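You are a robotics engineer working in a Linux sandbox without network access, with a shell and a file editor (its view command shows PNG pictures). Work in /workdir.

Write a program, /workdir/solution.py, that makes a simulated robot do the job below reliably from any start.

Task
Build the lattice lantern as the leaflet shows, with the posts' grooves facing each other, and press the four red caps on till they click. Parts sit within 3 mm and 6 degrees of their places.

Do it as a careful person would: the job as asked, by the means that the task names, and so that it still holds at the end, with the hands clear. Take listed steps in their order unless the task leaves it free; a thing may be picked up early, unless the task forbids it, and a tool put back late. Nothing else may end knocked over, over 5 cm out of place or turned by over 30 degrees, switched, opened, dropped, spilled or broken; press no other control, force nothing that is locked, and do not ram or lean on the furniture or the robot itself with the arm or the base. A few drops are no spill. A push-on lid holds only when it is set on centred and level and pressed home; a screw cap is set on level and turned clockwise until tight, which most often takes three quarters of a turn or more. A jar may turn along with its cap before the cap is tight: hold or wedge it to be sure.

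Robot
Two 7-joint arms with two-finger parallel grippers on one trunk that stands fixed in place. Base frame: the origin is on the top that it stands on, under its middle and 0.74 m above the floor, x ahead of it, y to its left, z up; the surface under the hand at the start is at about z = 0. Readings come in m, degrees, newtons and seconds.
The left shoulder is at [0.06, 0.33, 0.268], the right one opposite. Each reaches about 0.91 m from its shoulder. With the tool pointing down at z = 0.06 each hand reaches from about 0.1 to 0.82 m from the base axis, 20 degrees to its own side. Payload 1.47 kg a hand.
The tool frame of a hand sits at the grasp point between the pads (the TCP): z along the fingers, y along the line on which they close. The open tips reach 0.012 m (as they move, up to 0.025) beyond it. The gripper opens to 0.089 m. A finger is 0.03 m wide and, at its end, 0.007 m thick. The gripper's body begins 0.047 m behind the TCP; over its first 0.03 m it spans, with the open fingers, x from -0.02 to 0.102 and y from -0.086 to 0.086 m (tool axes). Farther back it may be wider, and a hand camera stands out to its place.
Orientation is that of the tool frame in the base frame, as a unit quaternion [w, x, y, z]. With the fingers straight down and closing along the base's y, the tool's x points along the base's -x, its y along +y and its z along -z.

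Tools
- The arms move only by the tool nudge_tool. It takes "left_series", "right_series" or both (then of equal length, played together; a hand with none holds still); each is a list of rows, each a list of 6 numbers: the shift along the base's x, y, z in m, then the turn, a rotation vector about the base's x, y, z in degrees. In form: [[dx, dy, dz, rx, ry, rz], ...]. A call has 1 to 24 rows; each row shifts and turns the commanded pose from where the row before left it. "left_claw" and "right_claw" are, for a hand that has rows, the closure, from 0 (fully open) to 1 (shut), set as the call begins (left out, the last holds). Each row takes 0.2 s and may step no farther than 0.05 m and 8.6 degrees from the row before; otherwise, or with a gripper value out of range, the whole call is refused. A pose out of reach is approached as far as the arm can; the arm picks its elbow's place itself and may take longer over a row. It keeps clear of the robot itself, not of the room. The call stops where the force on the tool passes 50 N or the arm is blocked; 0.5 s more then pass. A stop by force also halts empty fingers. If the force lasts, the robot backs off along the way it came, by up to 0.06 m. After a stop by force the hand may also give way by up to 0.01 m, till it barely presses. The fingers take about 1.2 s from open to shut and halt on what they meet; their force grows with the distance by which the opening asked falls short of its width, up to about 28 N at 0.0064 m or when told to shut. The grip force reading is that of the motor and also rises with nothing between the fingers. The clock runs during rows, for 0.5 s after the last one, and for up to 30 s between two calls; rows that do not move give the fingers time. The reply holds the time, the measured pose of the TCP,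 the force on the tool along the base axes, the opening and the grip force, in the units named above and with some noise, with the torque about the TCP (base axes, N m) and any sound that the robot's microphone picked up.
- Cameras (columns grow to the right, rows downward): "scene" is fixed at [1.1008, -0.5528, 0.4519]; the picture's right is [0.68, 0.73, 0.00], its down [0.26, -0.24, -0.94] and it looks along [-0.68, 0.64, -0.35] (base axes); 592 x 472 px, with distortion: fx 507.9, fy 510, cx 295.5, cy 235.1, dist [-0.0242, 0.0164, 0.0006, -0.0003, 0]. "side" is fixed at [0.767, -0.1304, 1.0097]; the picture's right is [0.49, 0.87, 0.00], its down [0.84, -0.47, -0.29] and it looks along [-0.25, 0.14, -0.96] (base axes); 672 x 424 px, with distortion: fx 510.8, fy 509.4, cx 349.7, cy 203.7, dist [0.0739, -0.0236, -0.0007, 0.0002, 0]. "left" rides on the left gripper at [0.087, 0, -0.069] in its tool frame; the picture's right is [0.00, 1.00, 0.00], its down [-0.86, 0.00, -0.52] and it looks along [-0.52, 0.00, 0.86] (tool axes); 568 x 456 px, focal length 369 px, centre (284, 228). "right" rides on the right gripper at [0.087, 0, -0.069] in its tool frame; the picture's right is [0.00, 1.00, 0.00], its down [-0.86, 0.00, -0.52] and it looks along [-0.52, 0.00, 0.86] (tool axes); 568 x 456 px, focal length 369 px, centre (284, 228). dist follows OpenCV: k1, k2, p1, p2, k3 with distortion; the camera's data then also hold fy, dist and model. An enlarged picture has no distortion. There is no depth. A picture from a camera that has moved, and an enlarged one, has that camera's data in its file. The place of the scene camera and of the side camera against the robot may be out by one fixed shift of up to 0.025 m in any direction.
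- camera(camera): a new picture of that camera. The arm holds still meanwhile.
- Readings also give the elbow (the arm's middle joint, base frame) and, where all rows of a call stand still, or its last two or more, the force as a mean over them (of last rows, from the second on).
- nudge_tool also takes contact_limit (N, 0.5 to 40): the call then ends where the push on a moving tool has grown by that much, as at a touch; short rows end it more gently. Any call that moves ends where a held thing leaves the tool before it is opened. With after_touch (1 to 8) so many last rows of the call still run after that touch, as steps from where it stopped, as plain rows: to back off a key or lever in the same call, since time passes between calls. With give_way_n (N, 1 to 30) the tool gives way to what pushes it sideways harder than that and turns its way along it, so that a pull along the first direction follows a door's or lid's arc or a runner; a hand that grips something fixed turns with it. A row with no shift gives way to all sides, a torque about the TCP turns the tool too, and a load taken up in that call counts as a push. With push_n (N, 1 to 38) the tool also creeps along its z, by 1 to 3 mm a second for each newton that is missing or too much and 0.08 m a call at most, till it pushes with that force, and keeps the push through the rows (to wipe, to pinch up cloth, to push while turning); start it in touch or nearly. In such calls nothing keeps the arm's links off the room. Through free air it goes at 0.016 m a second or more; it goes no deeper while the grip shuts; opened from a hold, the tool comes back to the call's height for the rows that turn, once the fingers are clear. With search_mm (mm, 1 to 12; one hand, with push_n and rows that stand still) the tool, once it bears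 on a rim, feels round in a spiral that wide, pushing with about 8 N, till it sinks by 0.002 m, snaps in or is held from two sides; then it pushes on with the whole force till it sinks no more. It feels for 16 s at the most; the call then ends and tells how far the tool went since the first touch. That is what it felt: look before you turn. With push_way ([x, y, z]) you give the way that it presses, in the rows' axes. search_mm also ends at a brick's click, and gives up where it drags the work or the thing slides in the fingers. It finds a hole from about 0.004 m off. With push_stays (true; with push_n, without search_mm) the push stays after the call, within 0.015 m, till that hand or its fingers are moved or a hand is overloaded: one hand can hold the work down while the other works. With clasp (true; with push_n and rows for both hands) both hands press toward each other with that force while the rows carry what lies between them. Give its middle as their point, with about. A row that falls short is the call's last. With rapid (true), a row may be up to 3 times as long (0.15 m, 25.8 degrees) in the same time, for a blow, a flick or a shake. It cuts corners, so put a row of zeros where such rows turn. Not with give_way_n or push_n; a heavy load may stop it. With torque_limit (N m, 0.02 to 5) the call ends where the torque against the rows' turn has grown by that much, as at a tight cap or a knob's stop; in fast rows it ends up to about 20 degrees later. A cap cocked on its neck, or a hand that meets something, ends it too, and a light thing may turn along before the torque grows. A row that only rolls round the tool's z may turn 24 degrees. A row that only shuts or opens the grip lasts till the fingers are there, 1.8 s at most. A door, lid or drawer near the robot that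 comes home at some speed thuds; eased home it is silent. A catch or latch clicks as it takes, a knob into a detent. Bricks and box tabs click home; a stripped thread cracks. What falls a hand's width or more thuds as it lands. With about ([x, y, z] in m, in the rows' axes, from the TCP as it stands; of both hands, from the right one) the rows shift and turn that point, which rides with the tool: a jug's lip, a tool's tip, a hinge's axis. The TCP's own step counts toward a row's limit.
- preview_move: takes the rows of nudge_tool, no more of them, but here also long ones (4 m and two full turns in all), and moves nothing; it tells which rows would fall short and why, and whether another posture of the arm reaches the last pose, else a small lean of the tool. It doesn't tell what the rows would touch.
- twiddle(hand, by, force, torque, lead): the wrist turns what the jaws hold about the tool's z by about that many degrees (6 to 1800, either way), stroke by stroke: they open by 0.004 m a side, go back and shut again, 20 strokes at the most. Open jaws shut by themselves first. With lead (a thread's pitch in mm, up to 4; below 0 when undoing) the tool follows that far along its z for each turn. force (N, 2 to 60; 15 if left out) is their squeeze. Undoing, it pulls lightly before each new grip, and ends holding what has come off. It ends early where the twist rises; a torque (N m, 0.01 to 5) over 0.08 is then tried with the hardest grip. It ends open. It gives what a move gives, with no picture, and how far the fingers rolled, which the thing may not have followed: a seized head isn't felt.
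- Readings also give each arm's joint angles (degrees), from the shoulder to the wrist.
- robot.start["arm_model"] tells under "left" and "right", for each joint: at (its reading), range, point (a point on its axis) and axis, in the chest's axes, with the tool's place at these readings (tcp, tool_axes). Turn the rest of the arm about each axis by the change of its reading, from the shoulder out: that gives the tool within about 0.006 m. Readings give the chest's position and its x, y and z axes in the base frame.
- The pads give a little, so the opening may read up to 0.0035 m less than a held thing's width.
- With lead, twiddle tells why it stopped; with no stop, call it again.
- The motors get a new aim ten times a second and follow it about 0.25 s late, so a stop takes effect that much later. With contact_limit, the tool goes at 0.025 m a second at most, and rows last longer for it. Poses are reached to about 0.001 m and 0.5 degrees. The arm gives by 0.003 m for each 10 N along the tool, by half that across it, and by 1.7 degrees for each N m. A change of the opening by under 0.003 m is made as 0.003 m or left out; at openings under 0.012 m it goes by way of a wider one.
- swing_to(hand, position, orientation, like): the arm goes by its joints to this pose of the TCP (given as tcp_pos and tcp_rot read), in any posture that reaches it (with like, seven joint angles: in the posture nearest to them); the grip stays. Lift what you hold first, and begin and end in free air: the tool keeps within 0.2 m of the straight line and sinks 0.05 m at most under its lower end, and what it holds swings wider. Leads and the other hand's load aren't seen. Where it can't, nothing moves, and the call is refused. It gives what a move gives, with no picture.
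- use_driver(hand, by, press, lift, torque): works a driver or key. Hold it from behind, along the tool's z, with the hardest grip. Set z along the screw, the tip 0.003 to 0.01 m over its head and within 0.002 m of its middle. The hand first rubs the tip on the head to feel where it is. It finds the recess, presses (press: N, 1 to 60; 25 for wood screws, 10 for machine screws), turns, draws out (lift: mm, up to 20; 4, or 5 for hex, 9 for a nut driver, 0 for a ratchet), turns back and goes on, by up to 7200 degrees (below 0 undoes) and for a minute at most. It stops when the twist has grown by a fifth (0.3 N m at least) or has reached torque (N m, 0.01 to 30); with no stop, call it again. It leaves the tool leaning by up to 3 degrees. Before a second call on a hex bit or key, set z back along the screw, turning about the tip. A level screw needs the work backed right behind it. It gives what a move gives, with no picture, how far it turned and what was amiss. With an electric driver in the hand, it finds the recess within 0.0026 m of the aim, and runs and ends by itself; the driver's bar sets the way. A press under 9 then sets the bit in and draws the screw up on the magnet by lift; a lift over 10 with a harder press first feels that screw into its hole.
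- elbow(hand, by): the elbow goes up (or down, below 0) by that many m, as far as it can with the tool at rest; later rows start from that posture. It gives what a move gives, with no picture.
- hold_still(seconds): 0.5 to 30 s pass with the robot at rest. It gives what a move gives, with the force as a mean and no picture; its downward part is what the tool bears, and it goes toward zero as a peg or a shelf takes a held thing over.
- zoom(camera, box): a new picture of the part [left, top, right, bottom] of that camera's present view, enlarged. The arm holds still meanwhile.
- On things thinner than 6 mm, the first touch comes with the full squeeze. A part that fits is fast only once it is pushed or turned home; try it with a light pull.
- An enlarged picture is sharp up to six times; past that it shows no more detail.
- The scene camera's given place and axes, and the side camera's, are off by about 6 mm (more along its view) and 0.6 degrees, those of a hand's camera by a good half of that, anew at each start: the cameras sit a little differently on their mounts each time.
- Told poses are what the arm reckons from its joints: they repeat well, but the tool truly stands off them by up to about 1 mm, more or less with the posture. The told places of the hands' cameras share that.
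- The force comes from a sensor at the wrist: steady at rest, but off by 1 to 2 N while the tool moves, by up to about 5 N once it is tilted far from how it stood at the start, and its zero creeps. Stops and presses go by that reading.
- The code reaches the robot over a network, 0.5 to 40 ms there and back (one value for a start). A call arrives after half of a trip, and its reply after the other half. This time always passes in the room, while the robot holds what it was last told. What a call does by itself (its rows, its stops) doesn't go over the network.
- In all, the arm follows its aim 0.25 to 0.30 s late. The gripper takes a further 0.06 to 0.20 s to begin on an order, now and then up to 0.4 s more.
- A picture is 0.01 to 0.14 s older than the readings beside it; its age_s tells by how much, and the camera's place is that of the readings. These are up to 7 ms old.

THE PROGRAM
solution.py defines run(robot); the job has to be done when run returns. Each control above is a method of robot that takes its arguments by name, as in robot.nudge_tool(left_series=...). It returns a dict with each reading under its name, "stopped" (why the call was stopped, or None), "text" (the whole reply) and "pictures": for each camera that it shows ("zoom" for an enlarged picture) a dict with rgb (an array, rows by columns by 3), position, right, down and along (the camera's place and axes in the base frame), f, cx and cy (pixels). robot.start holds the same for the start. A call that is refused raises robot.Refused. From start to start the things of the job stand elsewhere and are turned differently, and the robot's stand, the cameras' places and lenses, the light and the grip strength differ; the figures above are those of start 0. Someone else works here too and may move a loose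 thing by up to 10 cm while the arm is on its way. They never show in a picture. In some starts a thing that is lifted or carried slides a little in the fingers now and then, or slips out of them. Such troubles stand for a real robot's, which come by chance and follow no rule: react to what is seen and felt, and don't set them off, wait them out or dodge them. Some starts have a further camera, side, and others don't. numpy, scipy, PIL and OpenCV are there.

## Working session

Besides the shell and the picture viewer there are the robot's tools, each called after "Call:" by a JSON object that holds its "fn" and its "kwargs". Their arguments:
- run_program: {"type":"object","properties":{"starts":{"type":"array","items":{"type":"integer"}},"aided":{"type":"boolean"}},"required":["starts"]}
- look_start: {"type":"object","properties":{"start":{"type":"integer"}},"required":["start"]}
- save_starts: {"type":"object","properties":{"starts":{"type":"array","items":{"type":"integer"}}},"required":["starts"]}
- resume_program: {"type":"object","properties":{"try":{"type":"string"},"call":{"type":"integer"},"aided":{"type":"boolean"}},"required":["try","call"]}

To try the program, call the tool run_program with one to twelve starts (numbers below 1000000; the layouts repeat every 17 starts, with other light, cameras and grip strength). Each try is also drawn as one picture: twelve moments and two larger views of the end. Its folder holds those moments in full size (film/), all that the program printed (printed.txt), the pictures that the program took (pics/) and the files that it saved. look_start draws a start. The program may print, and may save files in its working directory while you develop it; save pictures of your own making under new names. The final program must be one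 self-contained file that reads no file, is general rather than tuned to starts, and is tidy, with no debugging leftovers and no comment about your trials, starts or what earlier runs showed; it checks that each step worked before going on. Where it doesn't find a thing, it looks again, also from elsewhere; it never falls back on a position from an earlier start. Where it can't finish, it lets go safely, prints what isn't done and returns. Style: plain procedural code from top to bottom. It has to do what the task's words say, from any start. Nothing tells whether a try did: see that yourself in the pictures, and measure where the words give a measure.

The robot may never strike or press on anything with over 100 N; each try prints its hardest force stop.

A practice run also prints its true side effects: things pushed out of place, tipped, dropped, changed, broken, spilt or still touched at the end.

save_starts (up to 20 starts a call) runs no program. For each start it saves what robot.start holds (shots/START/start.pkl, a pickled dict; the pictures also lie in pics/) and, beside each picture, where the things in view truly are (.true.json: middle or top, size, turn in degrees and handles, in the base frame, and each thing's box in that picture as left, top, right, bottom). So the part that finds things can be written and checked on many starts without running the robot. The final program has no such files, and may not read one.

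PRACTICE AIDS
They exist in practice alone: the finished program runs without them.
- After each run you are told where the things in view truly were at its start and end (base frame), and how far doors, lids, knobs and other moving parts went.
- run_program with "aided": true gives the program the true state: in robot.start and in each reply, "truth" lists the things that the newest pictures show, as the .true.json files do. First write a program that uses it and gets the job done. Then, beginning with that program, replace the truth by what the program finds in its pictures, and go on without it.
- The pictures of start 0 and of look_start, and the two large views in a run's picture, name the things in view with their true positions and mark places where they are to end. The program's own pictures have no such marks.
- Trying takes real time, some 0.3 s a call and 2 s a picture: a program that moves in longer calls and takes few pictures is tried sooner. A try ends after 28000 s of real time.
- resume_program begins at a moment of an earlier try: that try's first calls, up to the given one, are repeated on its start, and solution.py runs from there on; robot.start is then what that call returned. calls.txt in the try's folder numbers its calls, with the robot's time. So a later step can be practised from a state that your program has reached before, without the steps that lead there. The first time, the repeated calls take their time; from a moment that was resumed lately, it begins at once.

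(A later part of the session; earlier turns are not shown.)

View /workdir/v/a.png

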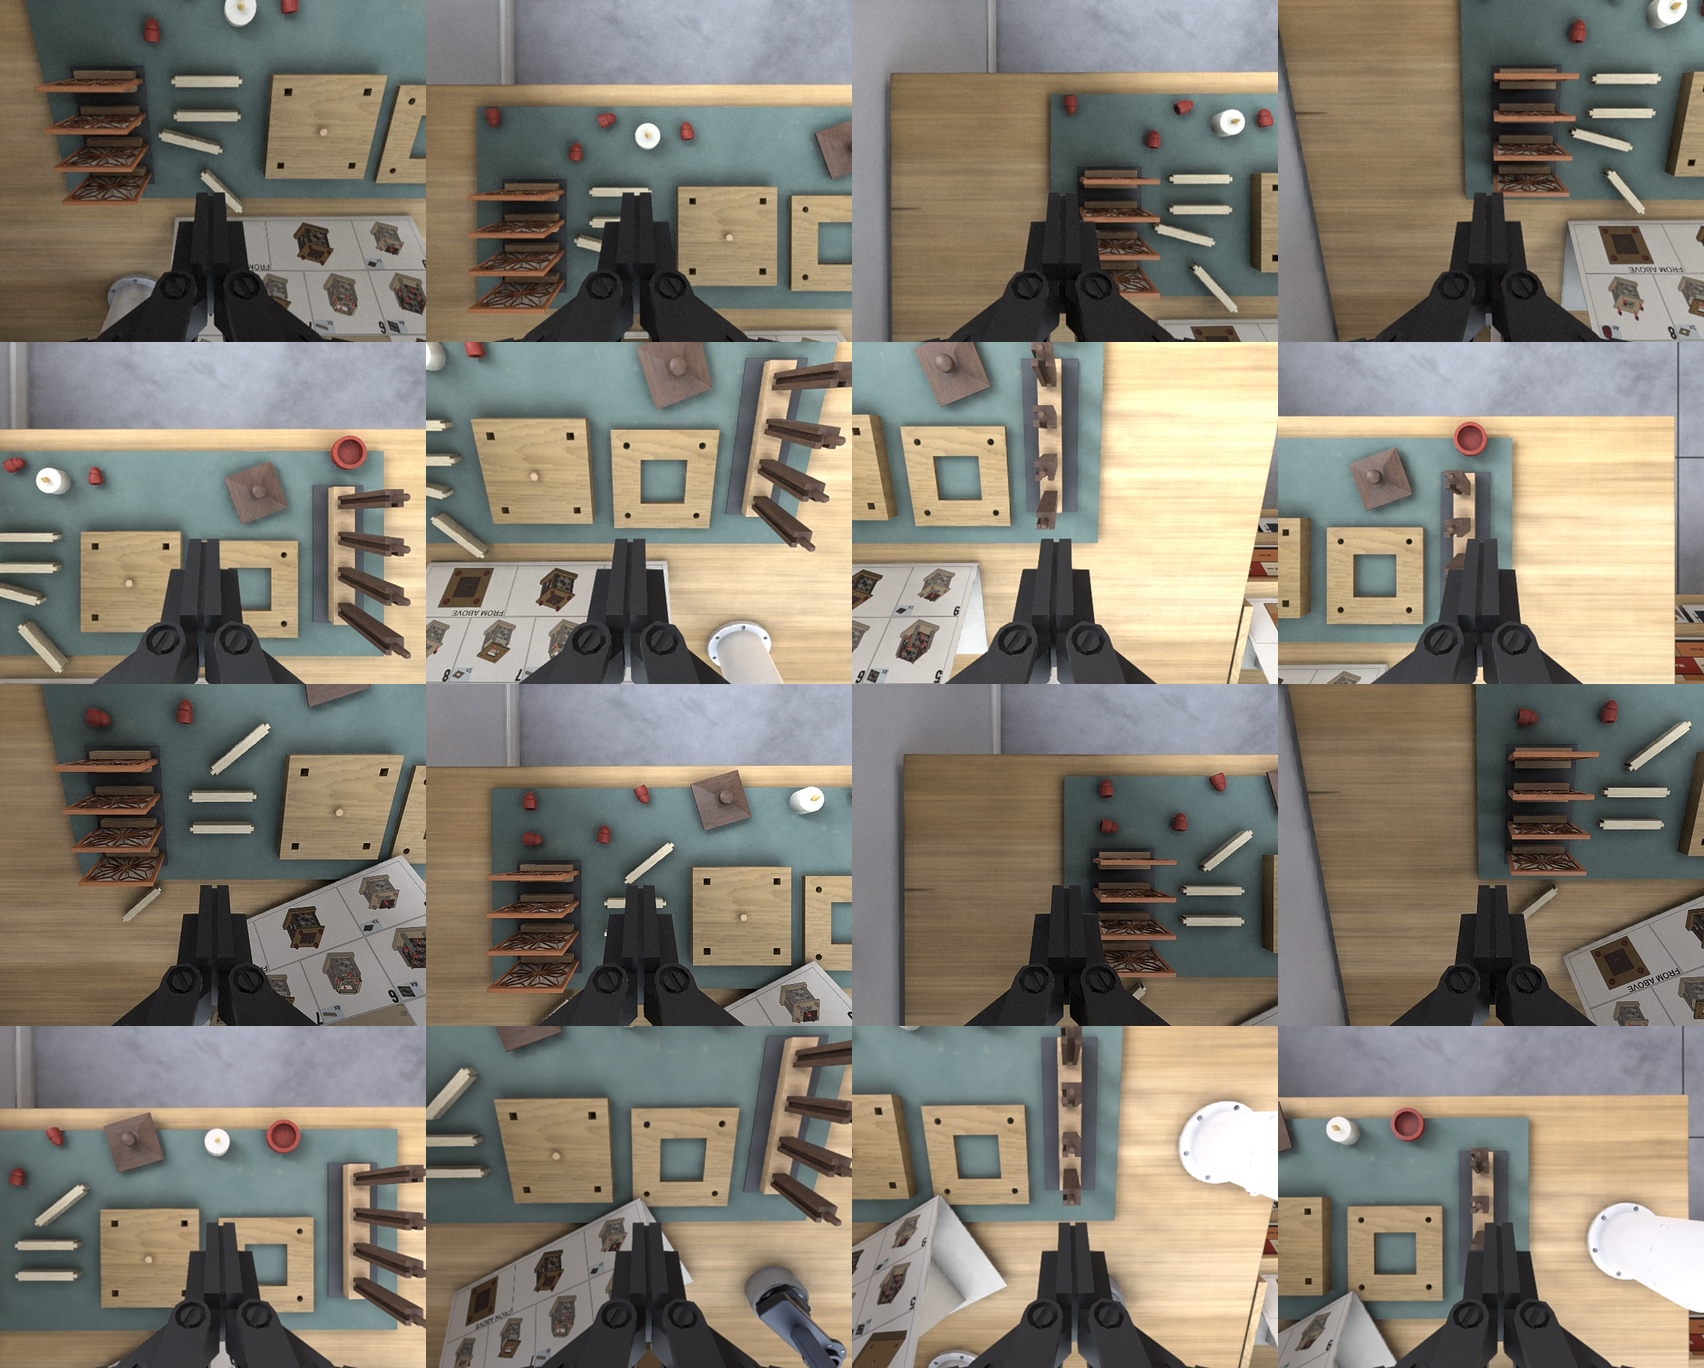

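```bash
cd /workdir && ls -la . src && wc -l src/*.py && cat src/00_head.py src/10_kin.py src/20_shapes.py
```

```text
.:
total 124
drwxr-xr-x  8 agent agent  4096 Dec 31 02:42 .
drwxr-xr-x 22 root  root   4096 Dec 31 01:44 ..
-rw-r--r--  1 agent agent  2370 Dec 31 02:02 dev2.py
-rw-r--r--  1 agent agent  2082 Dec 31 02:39 dev3.py
-rw-r--r--  1 agent agent  2337 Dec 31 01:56 devlib.py
-rw-r--r--  1 agent agent  1748 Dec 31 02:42 logv.py
-rw-r--r--  1 agent agent   403 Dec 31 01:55 mont.py
-rw-r--r--  1 agent agent  2789 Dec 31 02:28 mounts007.pkl
-rw-r--r--  1 agent agent  4612 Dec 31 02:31 off.py
drwxr-xr-x  2 agent agent  4096 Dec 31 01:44 pics
-rw-r--r--  1 agent agent  2325 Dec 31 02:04 rect.py
drwxr-xr-x 19 agent agent  4096 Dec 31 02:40 runs
drwxr-xr-x 19 agent agent  4096 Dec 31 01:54 shots
-rw-r--r--  1 agent agent 52788 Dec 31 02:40 solution.py
drwxr-xr-x  2 agent agent  4096 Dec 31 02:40 src
drwxr-xr-x  3 agent agent  4096 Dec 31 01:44 start0
drwxr-xr-x  2 agent agent  4096 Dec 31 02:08 v

src:
total 72
drwxr-xr-x 2 agent agent 4096 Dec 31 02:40 .
drwxr-xr-x 8 agent agent 4096 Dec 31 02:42 ..
-rw-r--r-- 1 agent agent 2606 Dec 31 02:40 00_head.py
-rw-r--r-- 1 agent agent 5468 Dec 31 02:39 10_kin.py
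-rw-r--r-- 1 agent agent 8119 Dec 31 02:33 20_shapes.py
-rw-r--r-- 1 agent agent 9253 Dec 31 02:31 30_fit.py
-rw-r--r-- 1 agent agent 8221 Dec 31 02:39 35_detect.py
-rw-r--r-- 1 agent agent 6153 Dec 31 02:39 40_room.py
-rw-r--r-- 1 agent agent 2922 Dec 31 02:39 50_move.py
-rw-r--r-- 1 agent agent 7927 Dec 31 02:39 55_look.py
   47 src/00_head.py
  130 src/10_kin.py
  144 src/20_shapes.py
  161 src/30_fit.py
  158 src/35_detect.py
  124 src/40_room.py
   73 src/50_move.py
  152 src/55_look.py
  989 total
"""Builds the lattice lantern of the leaflet with two arms and their hand cameras.

Each part is found by its colour, measured by fitting its edges to two close pictures, gripped, measured again in
the hand, felt into its seat and checked there. Poses are 4 x 4 matrices in the base frame; lengths are in metres
and angles in degrees unless said otherwise.
"""
import cv2
import numpy as np
from numpy.linalg import inv, norm
from scipy.optimize import least_squares
from scipy.spatial import ConvexHull, KDTree
from scipy.spatial.transform import Rotation

HANDS = ("left", "right")
ELBOW_STRAIGHT = 26       # joint 4 reads about this with the arm stretched out
FULL_OPENING = 0.0888
REST = dict(left=[-33, -33, 30, 110, 16, 99, -10], right=[-45, -36, 0, 117, 0, 99, 0])
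MAT_TOP = 0.012
MAT_HALF = np.array([0.165, 0.4])

COUNTS = dict(frame=1, base=1, post=4, panel=4, leaflet=1, roof=1, cup=1, rail=4, candle=1, cap=4)

TOLD_MOUNT = np.array([[0, -0.8559, -0.5171, 0.087], [1, 0, 0, 0], [0, -0.5171, 0.8559, -0.069], [0, 0, 0, 1]])

# Balls that cover an arm: its link, and the place from the shoulder with all joints at zero.
BALL = 0.05
ARM_BALLS = np.array([[0, 0, -0.056, 0], [1, 0, -0.055, 0.06], [1, 0, -0.04, 0.13], [1, 0, 0, 0.12], [1, 0, 0, 0.19],
                      [2, 0.02, 0, 0.25], [2, 0.053, 0.05, 0.293], [2, 0.053, -0.05, 0.293], [3, 0.02, 0.04, 0.35],
                      [3, 0.02, -0.04, 0.35], [3, -0.015, 0, 0.41], [3, -0.025, 0, 0.48], [4, -0.025, 0, 0.56],
                      [4, -0.025, 0.05, 0.635], [4, -0.025, -0.05, 0.635], [5, -0.06, 0, 0.65], [5, -0.1, 0, 0.66]])

# Colours as log(red / green), log(blue / green) and log brightness, less the mat's: in light, in shade, tolerance.
COLOURS = dict(mat=((0.0, 0.0, 0.3), (0.02, 0.0, -0.8), 0.06),
               white=((0.17, 0.01, 1.0), (0.135, -0.04, -0.2), 0.045),
               maple=((0.18, -0.05, 1.0), (0.225, -0.165, -0.1), 0.058),
               oak=((0.285, -0.23, 0.6), (0.33, -0.33, -0.6), 0.06),
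               walnut=((0.28, -0.04, -0.1), (0.44, -0.19, -1.3), 0.08),
               cherry=((0.51, -0.25, 0.3), (0.59, -0.36, -0.9), 0.09),
               red=((0.7, -0.02, 0.1), (1.15, -0.14, -1.2), 0.17))

ARMS = {}                 # hand -> kinematic model, camera mount and what it holds
SHAPES = {}               # kind of part -> geometry
PARTS = []                # what has been found: kind, pose and, once it is built in, its seat
ROOM = {}                 # the mat, the racks and the height maps that motions are checked against
NOW = {}                  # the robot and its newest readings


# ---------------------------------------------------------------- poses (4 x 4 matrices, metres, degrees)

def unit(v):
    v = np.asarray(v, float)
    return v / np.maximum(np.linalg.norm(v, axis=-1, keepdims=True), 1e-12)


def shift(x=0.0, y=0.0, z=0.0):
    pose = np.eye(4)
    pose[:3, 3] = x, y, z
    return pose


def turn(axis, degrees):
    pose = np.eye(4)
    axis = np.eye(3)["xyz".index(axis)] if isinstance(axis, str) else unit(axis)
    pose[:3, :3] = Rotation.from_rotvec(axis * np.radians(degrees)).as_matrix()
    return pose


def twist(step):
    """The pose that shifts by step[:3] and turns by the rotation vector step[3:] (radians)."""
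    pose = shift(*step[:3])
    pose[:3, :3] = Rotation.from_rotvec(step[3:]).as_matrix()
    return pose


def untwist(pose):
    return np.r_[pose[:3, 3], Rotation.from_matrix(pose[:3, :3]).as_rotvec()]


def carry(pose, points):
    return np.asarray(points, float) @ pose[:3, :3].T + pose[:3, 3]


def gap(a, b):
    """Distance and angle between two poses."""
    step = untwist(inv(a) @ b)
    return norm(step[:3]), np.degrees(norm(step[3:]))


def heading(pose):
    return np.degrees(np.arctan2(pose[1, 0], pose[0, 0]))


def pointing(yaw, pitch=0.0):
    """Fingers down and the camera looking towards yaw; a pitch above 0 lifts the camera over the fingers."""
    return turn("z", yaw) @ turn("y", 180 + pitch)


# ---------------------------------------------------------------- the arms' kinematics

def chain(arm, joints):
    """For each row of joint angles: the motions of the seven links, then the tool's pose."""
    angles = np.radians(np.atleast_2d(joints))
    links = np.empty((len(angles), 8, 4, 4))
    pose = np.eye(4)
    for j, cross in enumerate(arm["cross"]):
        a = angles[:, j, None, None]
        pose = pose @ (np.eye(4) + np.sin(a) * cross + (1 - np.cos(a)) * (cross @ cross))
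        links[:, j] = pose
    links[:, 7] = pose @ arm["tool"]
    return links


def screws(axis, point):
    cross = np.zeros((7, 4, 4))
    cross[:, :3, :3] = np.cross(np.eye(3), axis[:, None])
    cross[:, :3, 3] = np.cross(point, axis)
    return cross


def read_arm(start, hand):
    """The arm's model in the base frame, restated for all joints at zero and counted about +y and +z."""
    told = start["arm_model"][hand]
    chest = shift(*start["chest position"])
    chest[:3, :3] = np.transpose(start["chest axes"])
    tcp = shift(*told["tcp"])
    tcp[:3, :3] = Rotation.from_matrix(np.transpose(told["tool_axes"])).as_matrix()
    point, axis = carry(chest, told["point"]), unit(told["axis"]) @ chest[:3, :3].T
    links = chain(dict(cross=screws(axis, point), tool=chest @ tcp), -np.array(told["at"]))[0]
    point = np.array([carry(links[j], point[j]) for j in range(7)])
    axis = np.einsum("jab,jb->ja", links[:7, :3, :3], axis)
    sign = np.sign(axis.sum(axis=1))
    axis *= sign[:, None]
    return dict(sign=sign, range=np.sort(told["range"] * sign[:, None]), tool=links[7], point=point, axis=axis,
                cross=screws(axis, point))


def first_guess(hand, poses, roll, wrist_side):
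    """Rough elbow-up joint angles for each tool pose, with the upper arm rolled and the wrist bent to one side."""
    arm = ARMS[hand]
    wrist = poses[:, :3, 3] - 0.25 * poses[:, :3, 2] - arm["point"][0]
    joints = np.tile([0.0, 10, roll, 100, 0, 0, 0], (len(poses), 1))
    joints[:, 0] = np.degrees(np.arctan2(wrist[:, 1], wrist[:, 0])) - 0.8 * roll
    rest = np.swapaxes(chain(arm, joints)[:, 3, :3, :3], 1, 2) @ poses[:, :3, :3] @ arm["tool"][:3, :3].T
    joints[:, 4] = np.degrees(np.arctan2(wrist_side * rest[:, 1, 2], wrist_side * rest[:, 0, 2]))
    joints[:, 5] = np.degrees(np.arccos(np.clip(rest[:, 2, 2], -1, 1))) * wrist_side
    joints[:, 6] = np.degrees(np.arctan2(wrist_side * rest[:, 2, 1], -wrist_side * rest[:, 2, 0]))
    return joints


def solve_arm(hand, poses, guess):
    """Joint angles near a guess for each tool pose, and the degrees left to the nearest limit (below 0: no reach)."""
    arm = ARMS[hand]
    poses = np.reshape(poses, (-1, 4, 4))
    joints = np.array(np.broadcast_to(guess, (len(poses), 7)), float)
    free = [0, 1, 3, 4, 5, 6]
    unsolved = np.arange(len(poses))
    for _ in range(16):
        links = chain(arm, joints[unsolved])
        reached, goal = links[:, 7], poses[unsolved]
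        error = np.c_[goal[:, :3, 3] - reached[:, :3, 3],
                      0.3 * Rotation.from_matrix(goal[:, :3, :3] @ np.swapaxes(reached[:, :3, :3], 1, 2)).as_rotvec()]
        far = norm(error, axis=1) > 1e-4
        unsolved, links, error = unsolved[far], links[far], error[far]
        if not len(unsolved):
            break
        axes = np.einsum("njab,jb->nja", links[:, :7, :3, :3], arm["axis"])
        points = np.einsum("njab,jb->nja", links[:, :7, :3, :3], arm["point"]) + links[:, :7, :3, 3]
        slopes = np.concatenate([np.cross(axes, links[:, 7:, :3, 3] - points), 0.3 * axes], axis=2)[:, free]
        step = np.linalg.solve(slopes @ np.swapaxes(slopes, 1, 2) + 1e-4 * np.eye(6), slopes @ error[..., None])[..., 0]
        step *= np.minimum(1, 0.35 / np.abs(step).max(axis=1, keepdims=True))
        joints[np.ix_(unsolved, free)] += np.degrees(step)
    spare = np.minimum(joints - arm["range"][:, 0], arm["range"][:, 1] - joints).min(axis=1) - 8
    spare = np.minimum(spare, np.minimum(joints[:, 3] - ELBOW_STRAIGHT, np.abs(joints[:, 5]) - 12))
    spare[unsolved] = -1
    return joints, spare


# ---------------------------------------------------------------- shapes of the parts (given in mm)

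def square(hx, hy=None, x=0, y=0):
    return np.array([[1, 1], [-1, 1], [-1, -1], [1, -1]]) * [hx, hy or hx] + [x, y]


def disc(r, x=0, y=0):
    a = np.arange(32) * np.pi / 16
    return np.c_[x + r * np.cos(a), y + r * np.sin(a)]


def loft(*levels):
    """Rings of corners (height, outline), from the bottom up."""
    return np.array([np.c_[ring, np.full(len(ring), z)] for z, ring in levels], float) / 1000


def prism(ring, bottom, top):
    return loft((bottom, ring), (top, ring))


def lathe(*profile):
    return loft(*[(z, disc(r)) for z, r in profile])


def edges(rings, skip=()):
    """Rows of (start, end, the two faces' normals); a clockwise outline is a hole. Skips the rings named."""
    ahead = np.roll(rings, -1, axis=1)
    sides = unit(np.cross(ahead[:-1] - rings[:-1], rings[1:] - rings[:-1]))
    up = np.broadcast_to([0.0, 0, 1], rings[:1].shape)
    faces = np.concatenate([-up, sides, up])
    level = np.stack([rings, ahead, faces[:-1], faces[1:]], axis=2)
    upright = np.stack([rings[:-1], rings[1:], np.roll(sides, 1, axis=1), sides], axis=2)
    return np.concatenate([np.delete(level, list(skip), axis=0), upright]).reshape(-1, 4, 3)


def rim(ring, bottom, top, level=1):
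    """The edge of a hole's mouth: at its top (level 1) or bottom (0)."""
    return edges(prism(ring[::-1], bottom, top), skip=[1 - level])[:len(ring)]


def hull(corners):
    """The planes (normal, offset) that bound a convex body."""
    return np.unique(ConvexHull(corners.reshape(-1, 3)).equations.round(6) + 0.0, axis=0)


def skin(rings, spacing):
    """Points all over a convex loft."""
    corners = rings.reshape(-1, 3)
    points = []
    for a, b, c in corners[ConvexHull(corners).simplices]:
        n = int(max(norm(b - a), norm(c - a), norm(c - b)) / spacing * 2) + 1
        i, j = np.triu_indices(n + 1)
        points.append(a + np.outer(i / n, b - a) + np.outer(1 - j / n, c - a))
    points = np.concatenate([corners] + points)
    return points[np.unique(np.round(points / spacing), axis=0, return_index=True)[1]]


def shape(bodies, lines=None, rounding=0.0, colour=None):
    """A part: convex bodies that hide and block things, and points along the edges that a camera sees."""
    lines = np.concatenate([edges(b) for b in bodies] if lines is None else lines)
    length = norm(lines[:, 1] - lines[:, 0], axis=1)
    count = np.ceil(length / max(0.001, length.max() / 100)).astype(int)
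    line = np.repeat(np.arange(len(lines)), count)
    part_way = np.concatenate([(np.arange(n) + 0.5) / n for n in count])
    corners = np.concatenate([b.reshape(-1, 3) for b in bodies])
    middle = (corners.min(axis=0) + corners.max(axis=0)) / 2
    return dict(point=lines[line, 0] + part_way[:, None] * (lines[line, 1] - lines[line, 0]),
                way=((lines[:, 1] - lines[:, 0]) / count[:, None])[line], faces=lines[line, 2:],
                sharp=np.einsum("ij,ij->i", lines[line, 2], lines[line, 3]) < 0.8,
                rounding=rounding / 1000, colour=colour, bodies=bodies, corners=corners, middle=middle,
                radius=norm(corners - middle, axis=1).max(),
                hulls=[hull(b[:, ::2] if b.shape[1] > 16 else b) for b in bodies],
                skin=np.concatenate([skin(b, max(0.004, length.max() / 30)) for b in bodies]))


def make_shapes():
    corners = square(54)
    base, peg = prism(square(76), 0, 26), lathe((26, 5), (32.8, 5), (34, 3.9))
    bars = [prism(square(*b), 0, 10) for b in ((76, 21, 0, 55), (76, 21, 0, -55), (21, 34, 55, 0), (21, 34, -55, 0))]
    section = np.array([[10, 10], [3.7, 10], [3.7, 5], [-3.7, 5], [-3.7, 10], [-10, 10],
                        [-10, -10], [10, -10], [10, -3.7], [5, -3.7], [5, 3.7], [10, 3.7]])
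    tenon = loft((-18, square(3.7)), (-15.5, square(5)), (0, square(5)))
    pin = lathe((117, 4), (137, 4), (140, 2.4))
    plan = np.array([[48.5, 3], [43.7, 3], [43.7, 6.4], [-43.7, 6.4], [-43.7, 3], [-48.5, 3]])
    bowl, foot = lathe((3, 19.8), (11.5, 25.4), (24, 25.4)), lathe((0, 19.8), (3, 19.8))
    wax, flame = lathe((0, 17.8), (1.5, 19), (31, 19), (32, 18)), lathe((32, 3.3), (37, 4.5), (49, 0.8))
    collar = lathe((0, 9.3), (1.8, 10.2), (13, 10.2), (15, 8.3))
    dome = lathe((15, 8.3), (18, 8.9), (21, 7.8), (25, 5.3), (27, 2.5), (27.5, 0.8))
    plug = loft((0, square(31.3)), (2.5, square(33.3)), (8, square(33.3)))
    hip = loft((8, square(39)), (12, square(39)), (23.2, square(11)))
    neck, knob = lathe((23.2, 7), (28, 7)), lathe((28, 7), (30, 10.4), (41.5, 10.4), (45, 6))
    board = prism(square(1.5, 210, -1.5), 0, 298) @ turn("y", -31.5)[:3, :3].T
    SHAPES.update(
        base=shape([base, peg], [edges(base)] + [rim(square(5.2, 5.2, *c), 0, 26) for c in corners], 0.4, "oak"),
        frame=shape(bars, [edges(prism(square(76), 0, 10)), rim(square(34), 0, 10), rim(square(34), 0, 10, 0)]
                    + [rim(disc(4.75, *c), 0, 10) for c in corners], 0.4, "oak"),
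        post=shape([prism(square(10), 0, 117), tenon, pin],
                   [edges(prism(section, 0, 117)), edges(tenon, [1, 2]), edges(pin, [0, 1])], 0.4, "walnut"),
        panel=shape([prism(square(48.5, 3), 0, 97)], None, 0.5, "cherry"),
        rail=shape([prism(square(43.7, 6.4), 0, 20), prism(square(48.5, 3), 0, 20)],
                   [edges(prism(np.r_[plan, -plan], 0, 20))], 0.7, "maple"),
        cup=shape([bowl, foot], [edges(bowl, [0]), edges(foot, [1]), rim(disc(19.8), 0, 24)], 0.4, "red"),
        candle=shape([wax, flame], [edges(wax), edges(flame, [0, 1])], 0.0, "white"),
        cap=shape([collar, dome], [edges(collar, [1, 2]), edges(dome, range(6)), rim(disc(4.5), 0, 9, 0)], 0.0, "red"),
        roof=shape([hip, plug, neck, knob], [edges(hip), edges(plug, [1, 2]), edges(knob, [0, 1, 2, 3])], 0.0, "walnut"),
        leaflet=shape([board], [edges(prism(square(1.5, 210, -1.5), 0, 298)) @ turn("y", -31.5)[:3, :3].T], 0.0, "white"))
    up, side, lying = np.eye(4), turn("x", 90), turn("y", 90)
    rests = dict(base=[(up, 90, 0)], frame=[(up, 90, 0)], post=[(up, 90, 0), (lying, 360, 0.2)],
                 panel=[(up, 180, 0), (side, 90, 0.3)], rail=[(up, 180, 0), (side, 180, 0.05)],
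                 cup=[(up, 1, 0), (side @ side, 1, 0.1), (lying, 360, 0.1)], candle=[(up, 1, 0), (lying, 360, 0.1)],
                 cap=[(lying, 360, 0), (up, 1, 0.1)], roof=[(up, 90, 0), (turn("y", 135), 360, 0.2)],
                 leaflet=[(up, 360, 0)])
    for kind, form in SHAPES.items():
        tilt = 1 if kind in ("base", "leaflet") else 3 if kind in ("frame", "post", "panel") else 9
        form.update(rests=rests[kind], doubt=(3, 3, 4, tilt, tilt, 4) if kind != "leaflet" else (10, 10, 2, 1, 1, 3))


def finger_tip(width):
    """How far the finger tips reach beyond the TCP at this opening."""
    return np.sqrt(0.0547 ** 2 - (width / 2 - 0.01) ** 2) - 0.0297


def hand_boxes(width):
    """The gripper at this opening as boxes (low corner, high corner) in the tool frame; the pads come first."""
    y, z = width / 2, finger_tip(width)
    sides = [([-0.016, y, z - 0.040], [0.016, y + 0.007, z]),
             ([-0.010, y, z - 0.040], [0.010, y + 0.0135, z - 0.009]),
             ([-0.014, y + 0.001, -0.050], [0.014, y + 0.022, z - 0.038]),
             ([-0.010, y + 0.001, -0.055], [0.010, y + 0.037, z - 0.050]),
             ([-0.008, 0.040, -0.090], [0.008, 0.054 + 0.74 * y, z - 0.060])]
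    boxes = [box for low, high in sides
             for box in ((low, high), ([low[0], -high[1], low[2]], [high[0], -low[1], high[2]]))]
    return np.array(boxes + [([-0.029, -0.053, -0.085], [0.029, 0.053, -0.045]),
                             ([-0.039, -0.052, -0.190], [0.039, 0.052, -0.085]),
                             ([-0.058, -0.017, -0.120], [-0.030, 0.017, -0.075]),
                             ([0.071, -0.015, -0.098], [0.112, 0.015, -0.060]),
                             ([0.030, -0.006, -0.128], [0.090, 0.006, -0.085])])


def box_corners(boxes):
    pick = np.array(list(np.ndindex(2, 2, 2)))
    return boxes[:, pick, np.arange(3)]
```

```bash
cd /workdir && cat src/30_fit.py src/35_detect.py
```

```text
# ---------------------------------------------------------------- fitting a part's edges to pictures

def project(view, points):
    """Pixels (column, row) and depths of points."""
    local = (points - view["pose"][:3, 3]) @ view["pose"][:3, :3]
    depth = np.maximum(local[..., 2], 1e-3)
    return local[..., :2] / depth[..., None] * view["f"] + view["centre"], depth


def sample(image, pixels, outside=0):
    pixels = np.clip(pixels, -1e4, 1e4).astype(np.float32)
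    flat = pixels.reshape(-1, 2)
    rows = np.pad(flat, ((0, -len(flat) % 1024), (0, 0))).reshape(-1, 1024, 2)
    values = cv2.remap(image, rows, None, cv2.INTER_LINEAR, borderValue=(outside,) * 4)
    return values.reshape((-1,) + image.shape[2:])[:len(flat)].reshape(pixels.shape[:-1] + image.shape[2:])


def hidden(eye, points, form, pose, margin):
    """Which points the body hides from the eye, when it is grown by margin."""
    eye, points = carry(inv(pose), eye), carry(inv(pose), points)
    ray = eye - points
    along = np.clip(np.einsum("ij,ij->i", form["middle"] - points, ray) / (ray ** 2).sum(axis=1), 0, 1)
    near = np.flatnonzero(norm(points + along[:, None] * ray - form["middle"], axis=1) < form["radius"] + 0.002)
    result = np.zeros(len(points), bool)
    for planes in form["hulls"] if len(near) else []:
        slope = ray[near] @ planes[:, :3].T
        at = (margin - points[near] @ planes[:, :3].T - planes[:, 3]) / np.where(np.abs(slope) < 1e-9, 1e-9, slope)
        enter = np.where(slope <= -1e-9, at, 0).max(axis=1)
        result[near] |= np.maximum(enter, 0) < np.where(slope > -1e-9, at, 1).min(axis=1)
    return result


def visible_edges(view, items, others, most=400):
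    """Evenly spread edge points that this view sees: places, outward normals in the picture, and which are outlines."""
    eye = view["pose"][:3, 3]
    found = []
    for number, (kind, pose) in enumerate(items):
        form = SHAPES[kind]
        sight = unit(carry(inv(pose), eye) - form["point"])
        front = np.einsum("ijk,ik->ij", form["faces"], sight) > 0
        outline = front[:, 0] != front[:, 1]
        use = outline | (form["sharp"] & front[:, 0])
        way, sight, outline, faces = form["way"][use], sight[use], outline[use], form["faces"][use]
        across = unit(np.cross(way, sight))
        out = faces.sum(axis=1)
        across *= np.where(np.einsum("ij,ij->i", across, out) < 0, -1, 1)[:, None]
        inset = out / (1 + np.maximum(np.einsum("ij,ij->i", faces[:, 0], faces[:, 1]), 0))[:, None]
        points = form["point"][use] + form["rounding"] * (np.where(outline[:, None], across, unit(out)) - inset)
        turned = pose[:3, :3].T
        found.append(np.c_[carry(pose, points), way @ turned, across @ turned, outline, np.full(len(way), number),
                           carry(pose, form["point"][use])])
    found = np.concatenate(found)
    pixels, depth = project(view, found[:, :3])
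    keep = (depth > 0.03) & (sample(view["clear"], pixels) > 0.99)
    found, pixels = found[keep], pixels[keep]
    way = project(view, found[:, :3] + found[:, 3:6])[0] - pixels
    run = np.cumsum(norm(way, axis=1))
    keep = np.diff(run // max(3.0, run[-1] / most), prepend=-1) > 0 if len(run) else []
    found, pixels, way = found[keep], pixels[keep], way[keep]
    keep = np.ones(len(found), bool)
    for kind, pose in items:
        keep &= ~hidden(eye, found[:, 11:], SHAPES[kind], pose, -0.00015)
    for kind, pose in others:
        keep &= ~hidden(eye, found[:, 11:] + 0.002 * unit(eye - found[:, 11:]), SHAPES[kind], pose, 0.0007)
    found, pixels, way = found[keep], pixels[keep], unit(way[keep])
    normal = way[:, ::-1] * [1, -1]
    outward = project(view, found[:, :3] + 1e-4 * found[:, 6:9])[0] - pixels
    normal *= np.where(np.einsum("ij,ij->i", normal, outward) < 0, -1, 1)[:, None]
    return found[:, :3], pixels, normal, found[:, 9] > 0, found[:, 10].astype(int)


def edge_evidence(view, items, others, pivot, reach):
    """For each visible edge point: how it moves with the pose, and the colour steps found across it."""
    points, pixels, normal, outline, item = visible_edges(view, items, others)
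    if not len(points):
        return None
    depth = project(view, points)[1]
    pull = np.c_[normal * view["f"], -np.einsum("ij,ij->i", normal, pixels - view["centre"])] / depth[:, None]
    pull = pull @ view["pose"][:3, :3].T @ pivot[:3, :3]
    slopes = np.c_[pull, np.cross(carry(inv(pivot), points), pull)]
    line = pixels[:, None] + np.arange(-reach - 2, reach + 3)[:, None] * normal[:, None]
    beside = normal[:, None, ::-1] * [1, -1]
    colours = sum(sample(view["image"], line + k * beside) for k in (-2, -1, 0, 1, 2)) / 5
    step = norm(colours[:, 2:] - colours[:, :-2], axis=2)
    before, here, after = step[:, :-2], step[:, 1:-1], step[:, 2:]
    contrast = here / (colours[:, 2:-2].mean(axis=2) + 40)
    peak = (here > before) & (here >= after) & (contrast > 0.035) & (sample(view["clear"], line[:, 2:-2]) > 0.99)
    strength = peak * contrast / (contrast + 0.1)
    for number, (kind, _) in enumerate(items):
        mine = outline & (item == number)
        if mine.any():
            match = sample(likeness(view, SHAPES[kind]["colour"]), line[mine])
            strength[mine] *= 0.6 + 0.4 * (match[:, :-4] - match[:, 4:])
    strength[~outline] *= 0.7
    offset = np.arange(-reach, reach + 1) + 0.5 * (after - before) / np.maximum(2 * here - before - after, 1e-6) * peak
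    return slopes, strength, offset, outline, depth / view["f"]


def gather_evidence(views, items, others, pivot, reach):
    found = [edge_evidence(view, items, others + view["held"], pivot, reach) for view in views]
    found = [f for f in found if f is not None]
    return [np.concatenate(column) for column in zip(*found)] if found else None


def search_step(slopes, strength, spread, offset, rng):
    """The step of the pose, within its spread, that lays most edge points on colour steps."""
    reach = strength.shape[1] // 2
    places = np.arange(-reach, reach + 1)
    rows = np.arange(len(slopes)) * len(places) + reach
    best, scale = np.zeros((1, 6)), 1.0
    for _ in range(7):
        width = np.maximum(norm(slopes * spread, axis=1) * scale * 0.9, 1.5)
        ramp = places * 0.5 / width[:, None]
        smooth = np.maximum(np.maximum.accumulate(strength + ramp, axis=1) - ramp,
                            np.maximum.accumulate((strength - ramp)[:, ::-1], axis=1)[:, ::-1] + ramp)
        tries = np.r_[best, best[rng.integers(len(best), size=500)] + rng.normal(size=(500, 6)) * spread * scale]
        moved = np.rint(np.clip(tries @ slopes.T, -reach, reach)).astype(int)
        score = smooth.ravel()[moved + rows].mean(axis=1) - 0.004 * (((tries + offset) / spread) ** 2).sum(axis=1)
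        best, scale = tries[np.argsort(-score)[:6]], scale * 0.6
    return best[0]


def fit(views, items, others, spread, pivot=None):
    """Moves the items (kind, pose) as one rigid thing, about a pivot, until their edges lie on the pictures' edges.

    spread is how far off they may be: three shifts in mm and three turns in degrees, in the pivot's axes.
    Returns the motion, the share of the outline that the pictures bear out, and the motion's information matrix.
    """
    if pivot is None:
        pivot = shift(*np.mean([carry(pose, SHAPES[kind]["middle"]) for kind, pose in items], axis=0))
    spread = np.r_[np.array(spread[:3]) / 1000, np.radians(spread[3:])]
    rng = np.random.default_rng(0)
    state = np.eye(4)
    size = max(SHAPES[kind]["radius"] for kind, _ in items)
    scale = max(view["f"] / norm(view["pose"][:3, 3] - pivot[:3, 3]) for view in views)
    wide = int(np.clip(2.5 * scale * (spread[:3].max() + size * spread[3:].max()), 8, 90))
    for stage in range(5):
        motion = pivot @ state @ inv(pivot)
        evidence = gather_evidence(views, [(kind, motion @ pose) for kind, pose in items], others, pivot,
                                   (wide, max(wide // 2, 8), 5, 4, 4)[stage])
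        if evidence is None or len(evidence[0]) < 12:
            return np.eye(4), 0.0, np.diag(spread ** -2.0)
        slopes, strength, offset, outline, pixel = evidence
        if stage < 2:
            some = slice(None, None, len(slopes) // 400 + 1)
            step = search_step(slopes[some], strength[some], spread * (1, 0.3)[stage], untwist(state) * (1, 0.3)[stage], rng)
        else:
            step, rows = np.zeros(6), np.arange(len(slopes))
            for _ in range(4):
                slack = np.maximum(0.00025 / pixel, 1.0) * (1.6, 1.1, 0.8)[stage - 2]
                miss = offset - (slopes @ step)[:, None]
                weight = strength / (1 + (miss / slack[:, None]) ** 2) ** 2
                nearest = weight.argmax(axis=1)
                weight, miss = weight[rows, nearest], miss[rows, nearest]
                information = (slopes.T * weight) @ slopes + np.diag(spread ** -2.0)
                step += np.linalg.solve(information, slopes.T @ (weight * miss) - (untwist(state) + step) / spread ** 2)
        state = twist(step) @ state
    agreed = (weight > 0.04) & (np.abs(miss) < np.maximum(0.0005 / pixel, 1.2))
    return pivot @ state @ inv(pivot), (agreed & outline).sum() / (outline.sum() + 5), information


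# ---------------------------------------------------------------- finding parts by colour

def tones(image):
    return np.log(cv2.GaussianBlur(image, (0, 0), 0.9) + 4) @ np.float32([[1, 0, 1 / 3], [-1, -1, 1 / 3], [0, 1, 1 / 3]])


def greenish(tone):
    return (tone[..., 0] < -0.1) & (np.abs(tone[..., 1]) < 0.12) & (tone[..., 2] > 3.6)


def likeness(view, colour):
    """For each pixel, from 0 to 1, how much it looks like this colour."""
    if colour not in view:
        light, shade, tolerance = COLOURS[colour]
        scale = np.float32([1, 1, 0.07]) / tolerance
        off = (tones(view["image"]) - ARMS[view["hand"]]["mat tone"] - np.float32(light)) * scale
        way = np.float32(np.subtract(shade, light)) * scale
        off -= np.clip(off @ way / (way @ way), 0, 1)[..., None] * way
        view[colour] = 1 / (1 + np.einsum("ijk,ijk->ij", off, off) ** 3)
    return view[colour]


def ground(points):
    """The height of the mat or the table under points."""
    local = (points[..., :2] - ROOM["mat"][:2, 3]) @ ROOM["mat"][:2, :2]
    return MAT_TOP * (np.abs(local) < MAT_HALF).all(axis=-1)


def grid(centre, half, cell):
    """Points on the table, in rows along x, that cover a rectangle about a pose."""
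    x, y = np.meshgrid(np.arange(-half[0], half[0], cell), np.arange(-half[1], half[1], cell), indexing="ij")
    return carry(centre, np.stack([x, y, 0 * x], axis=2)) * [1, 1, 0]


def find_mat(views, near, doubt, yaws):
    """The mat's pose (its y along the long side), looked for within doubt of a pose and at these turns from it."""
    cell = doubt / 30
    size = tuple(np.rint(2 * MAT_HALF[::-1] / cell).astype(int))
    greens = [np.float32(greenish(tones(view["image"]))) * view["clear"] for view in views]
    best = (0, None)
    for yaw in yaws:
        points = grid(near @ turn("z", yaw), MAT_HALF + doubt, cell) + [0, 0, MAT_TOP]
        seen = np.max([sample(green, project(view, points)[0]) for view, green in zip(views, greens)], axis=0)
        score = cv2.blur(seen, size, borderType=cv2.BORDER_CONSTANT)
        score -= 0.5 * cv2.blur(seen, (size[0] + 4, size[1] + 4), borderType=cv2.BORDER_CONSTANT)
        if score.max() > best[0]:
            middle = points[score > score.max() - 1e-4].mean(axis=0)
            best = (score.max(), shift(*middle[:2]) @ turn("z", heading(near) + yaw))
    return best[1] if best[0] > 0.08 else None


def outside(kind, points):
    """About how far points (in the part's frame) lie outside the part; below 0 inside it."""
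    return np.min([(points @ planes[:, :3].T + planes[:, 3]).max(axis=-1) for planes in SHAPES[kind]["hulls"]], axis=0)


def resting(kind, tilt):
    """The part turned by tilt and set down with its middle over the origin."""
    middle, low = carry(tilt, SHAPES[kind]["middle"]), carry(tilt, SHAPES[kind]["corners"])[:, 2].min()
    return shift(-middle[0], -middle[1], -low) @ tilt


def probes(kind, up):
    """Points just inside a part, and points just beside it when its direction up is upright."""
    form, rng = SHAPES[kind], np.random.default_rng(0)
    points = rng.choice(form["skin"], 3000) + rng.normal(size=(3000, 3)) * max(0.004, form["radius"] / 30)
    shaded = hidden(10 * up, points, form, np.eye(4), 0.003) | hidden(-10 * up, points, form, np.eye(4), 0.003)
    return points[outside(kind, points) < -0.0012][:48], points[~shaded][:48]


def occupancy(views, colour, points, free):
    """From 0 to 1, how far the views that see these points agree that the colour is there."""
    total, count, least = np.zeros((3,) + points.shape[:-1], np.float32)
    for view, clear in zip(views, free):
        pixels = project(view, points)[0]
        match, clear = sample(likeness(view, colour), pixels), sample(clear, pixels)
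        total, count, least = total + match * clear, count + clear, np.maximum(least, (1 - match) * clear)
    return np.where(count > 0.5, (total / np.maximum(count, 0.5) + 1 - least) / 2, 0.25).astype(np.float32)


def silhouette(view, items):
    mask = np.zeros(view["clear"].shape, np.uint8)
    for kind, pose in items:
        for body in SHAPES[kind]["bodies"]:
            pixels, depth = project(view, carry(pose, body.reshape(-1, 3)))
            if depth.min() > 0.01:
                cv2.fillConvexPoly(mask, cv2.convexHull(np.rint(pixels).astype(np.int32)), 1)
    return mask


def openings(views, kind, others):
    """For each view, the pixels left free by the fingers, by tall parts and by other parts of this one's colour."""
    others = [(k, pose) for k, pose in others if k not in ("leaflet", "rack") and
              (SHAPES[k]["colour"] == SHAPES[kind]["colour"] or carry(pose, SHAPES[k]["middle"])[2] > 0.055)]
    return [view["clear"] * (1 - cv2.dilate(silhouette(view, others + view["held"]), np.ones((3, 3), np.uint8)))
            for view in views]


def colour_score(views, kind, pose, free):
    """How much of the part's colour the views show within its outline, less half of that just around it."""
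    sums = np.zeros((2, 2))
    for view, clear in zip(views, free):
        inner = silhouette(view, [(kind, pose)])
        around = cv2.dilate(inner, np.ones((11, 11), np.uint8)) - cv2.dilate(inner, np.ones((5, 5), np.uint8))
        for row, mask in zip(sums, (inner, around)):
            row += cv2.mean(likeness(view, SHAPES[kind]["colour"]) * clear, mask)[0] * mask.sum(), np.vdot(mask, clear)
    return np.dot(sums[:, 0] / (sums[:, 1] + 20), [1, -0.5])


def candidates(views, kind, free, centre, half, most):
    """Rough poses of a part at rest within a rectangle: the best for each way that it can lie, and how odd that is."""
    cell = max(0.002, SHAPES[kind]["radius"] / 35)
    points = grid(centre, np.add(half, SHAPES[kind]["radius"]), cell)
    points[..., 2] = ground(points)
    rows, columns = points.shape[:2]
    pad = int(SHAPES[kind]["radius"] / cell) + 10
    layers, found = {}, []
    for tilt, yaws, oddness in SHAPES[kind]["rests"]:
        rest = resting(kind, tilt)
        inner, beside = probes(kind, rest[2, :3])
        weights = np.r_[np.full(len(inner), 1 / len(inner)), np.full(len(beside), -0.7 / len(beside))]
        yaws = np.arange(0, yaws, np.clip(0.25 / SHAPES[kind]["radius"], 4, 15))
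        scores = np.zeros((len(yaws), rows, columns), np.float32)
        for score, yaw in zip(scores, yaws):
            for weight, (x, y, z) in zip(weights, carry(turn("z", yaw) @ rest, np.r_[inner, beside])):
                level, i, j = round(z / 0.008), round(x / cell) + pad, round(y / cell) + pad
                if level not in layers:
                    raised = points + [0, 0, level * 0.008]
                    layers[level] = np.pad(occupancy(views, SHAPES[kind]["colour"], raised, free), pad)
                score += np.float32(weight) * layers[level][i:i + rows, j:j + columns]
        best = scores.max(axis=0)
        peaks = np.argwhere((best > 0.3) & (best >= cv2.dilate(best, np.ones((11, 11), np.uint8))))
        for i, j in sorted(peaks, key=lambda peak: -best[tuple(peak)])[:most]:
            yaw = heading(centre) + yaws[scores[:, i, j].argmax()]
            found.append((shift(*points[i, j]) @ turn("z", yaw) @ rest, oddness))
    return found


def overlap(a, b):
    """The share of item a that lies inside item b."""
    return np.mean(outside(b[0], carry(inv(b[1]) @ a[1], SHAPES[a[0]]["skin"][::5])) < 0.0025)


def find(views, kind, count, others, centre, half):
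    """The poses of up to count parts of this kind that the views show within a rectangle, besides the others."""
    free = openings(views, kind, others)
    fitted = []
    for pose, oddness in candidates(views, kind, free, centre, half, 2 * count + 2):
        motion, support, _ = fit(views, [(kind, pose)], others, SHAPES[kind]["doubt"])
        fitted.append((support + colour_score(views, kind, motion @ pose, free) - oddness, motion @ pose, oddness))
    poses = []
    for score, pose, oddness in sorted(fitted, key=lambda entry: -entry[0]):
        if score > 0.8 and all(overlap((kind, pose), other) < 0.2 for other in others + [(kind, p) for p in poses]):
            poses.append(pose)
            dbg('   found', kind, round(score, 2), oddness)  #DBG
    return poses[:count]
```

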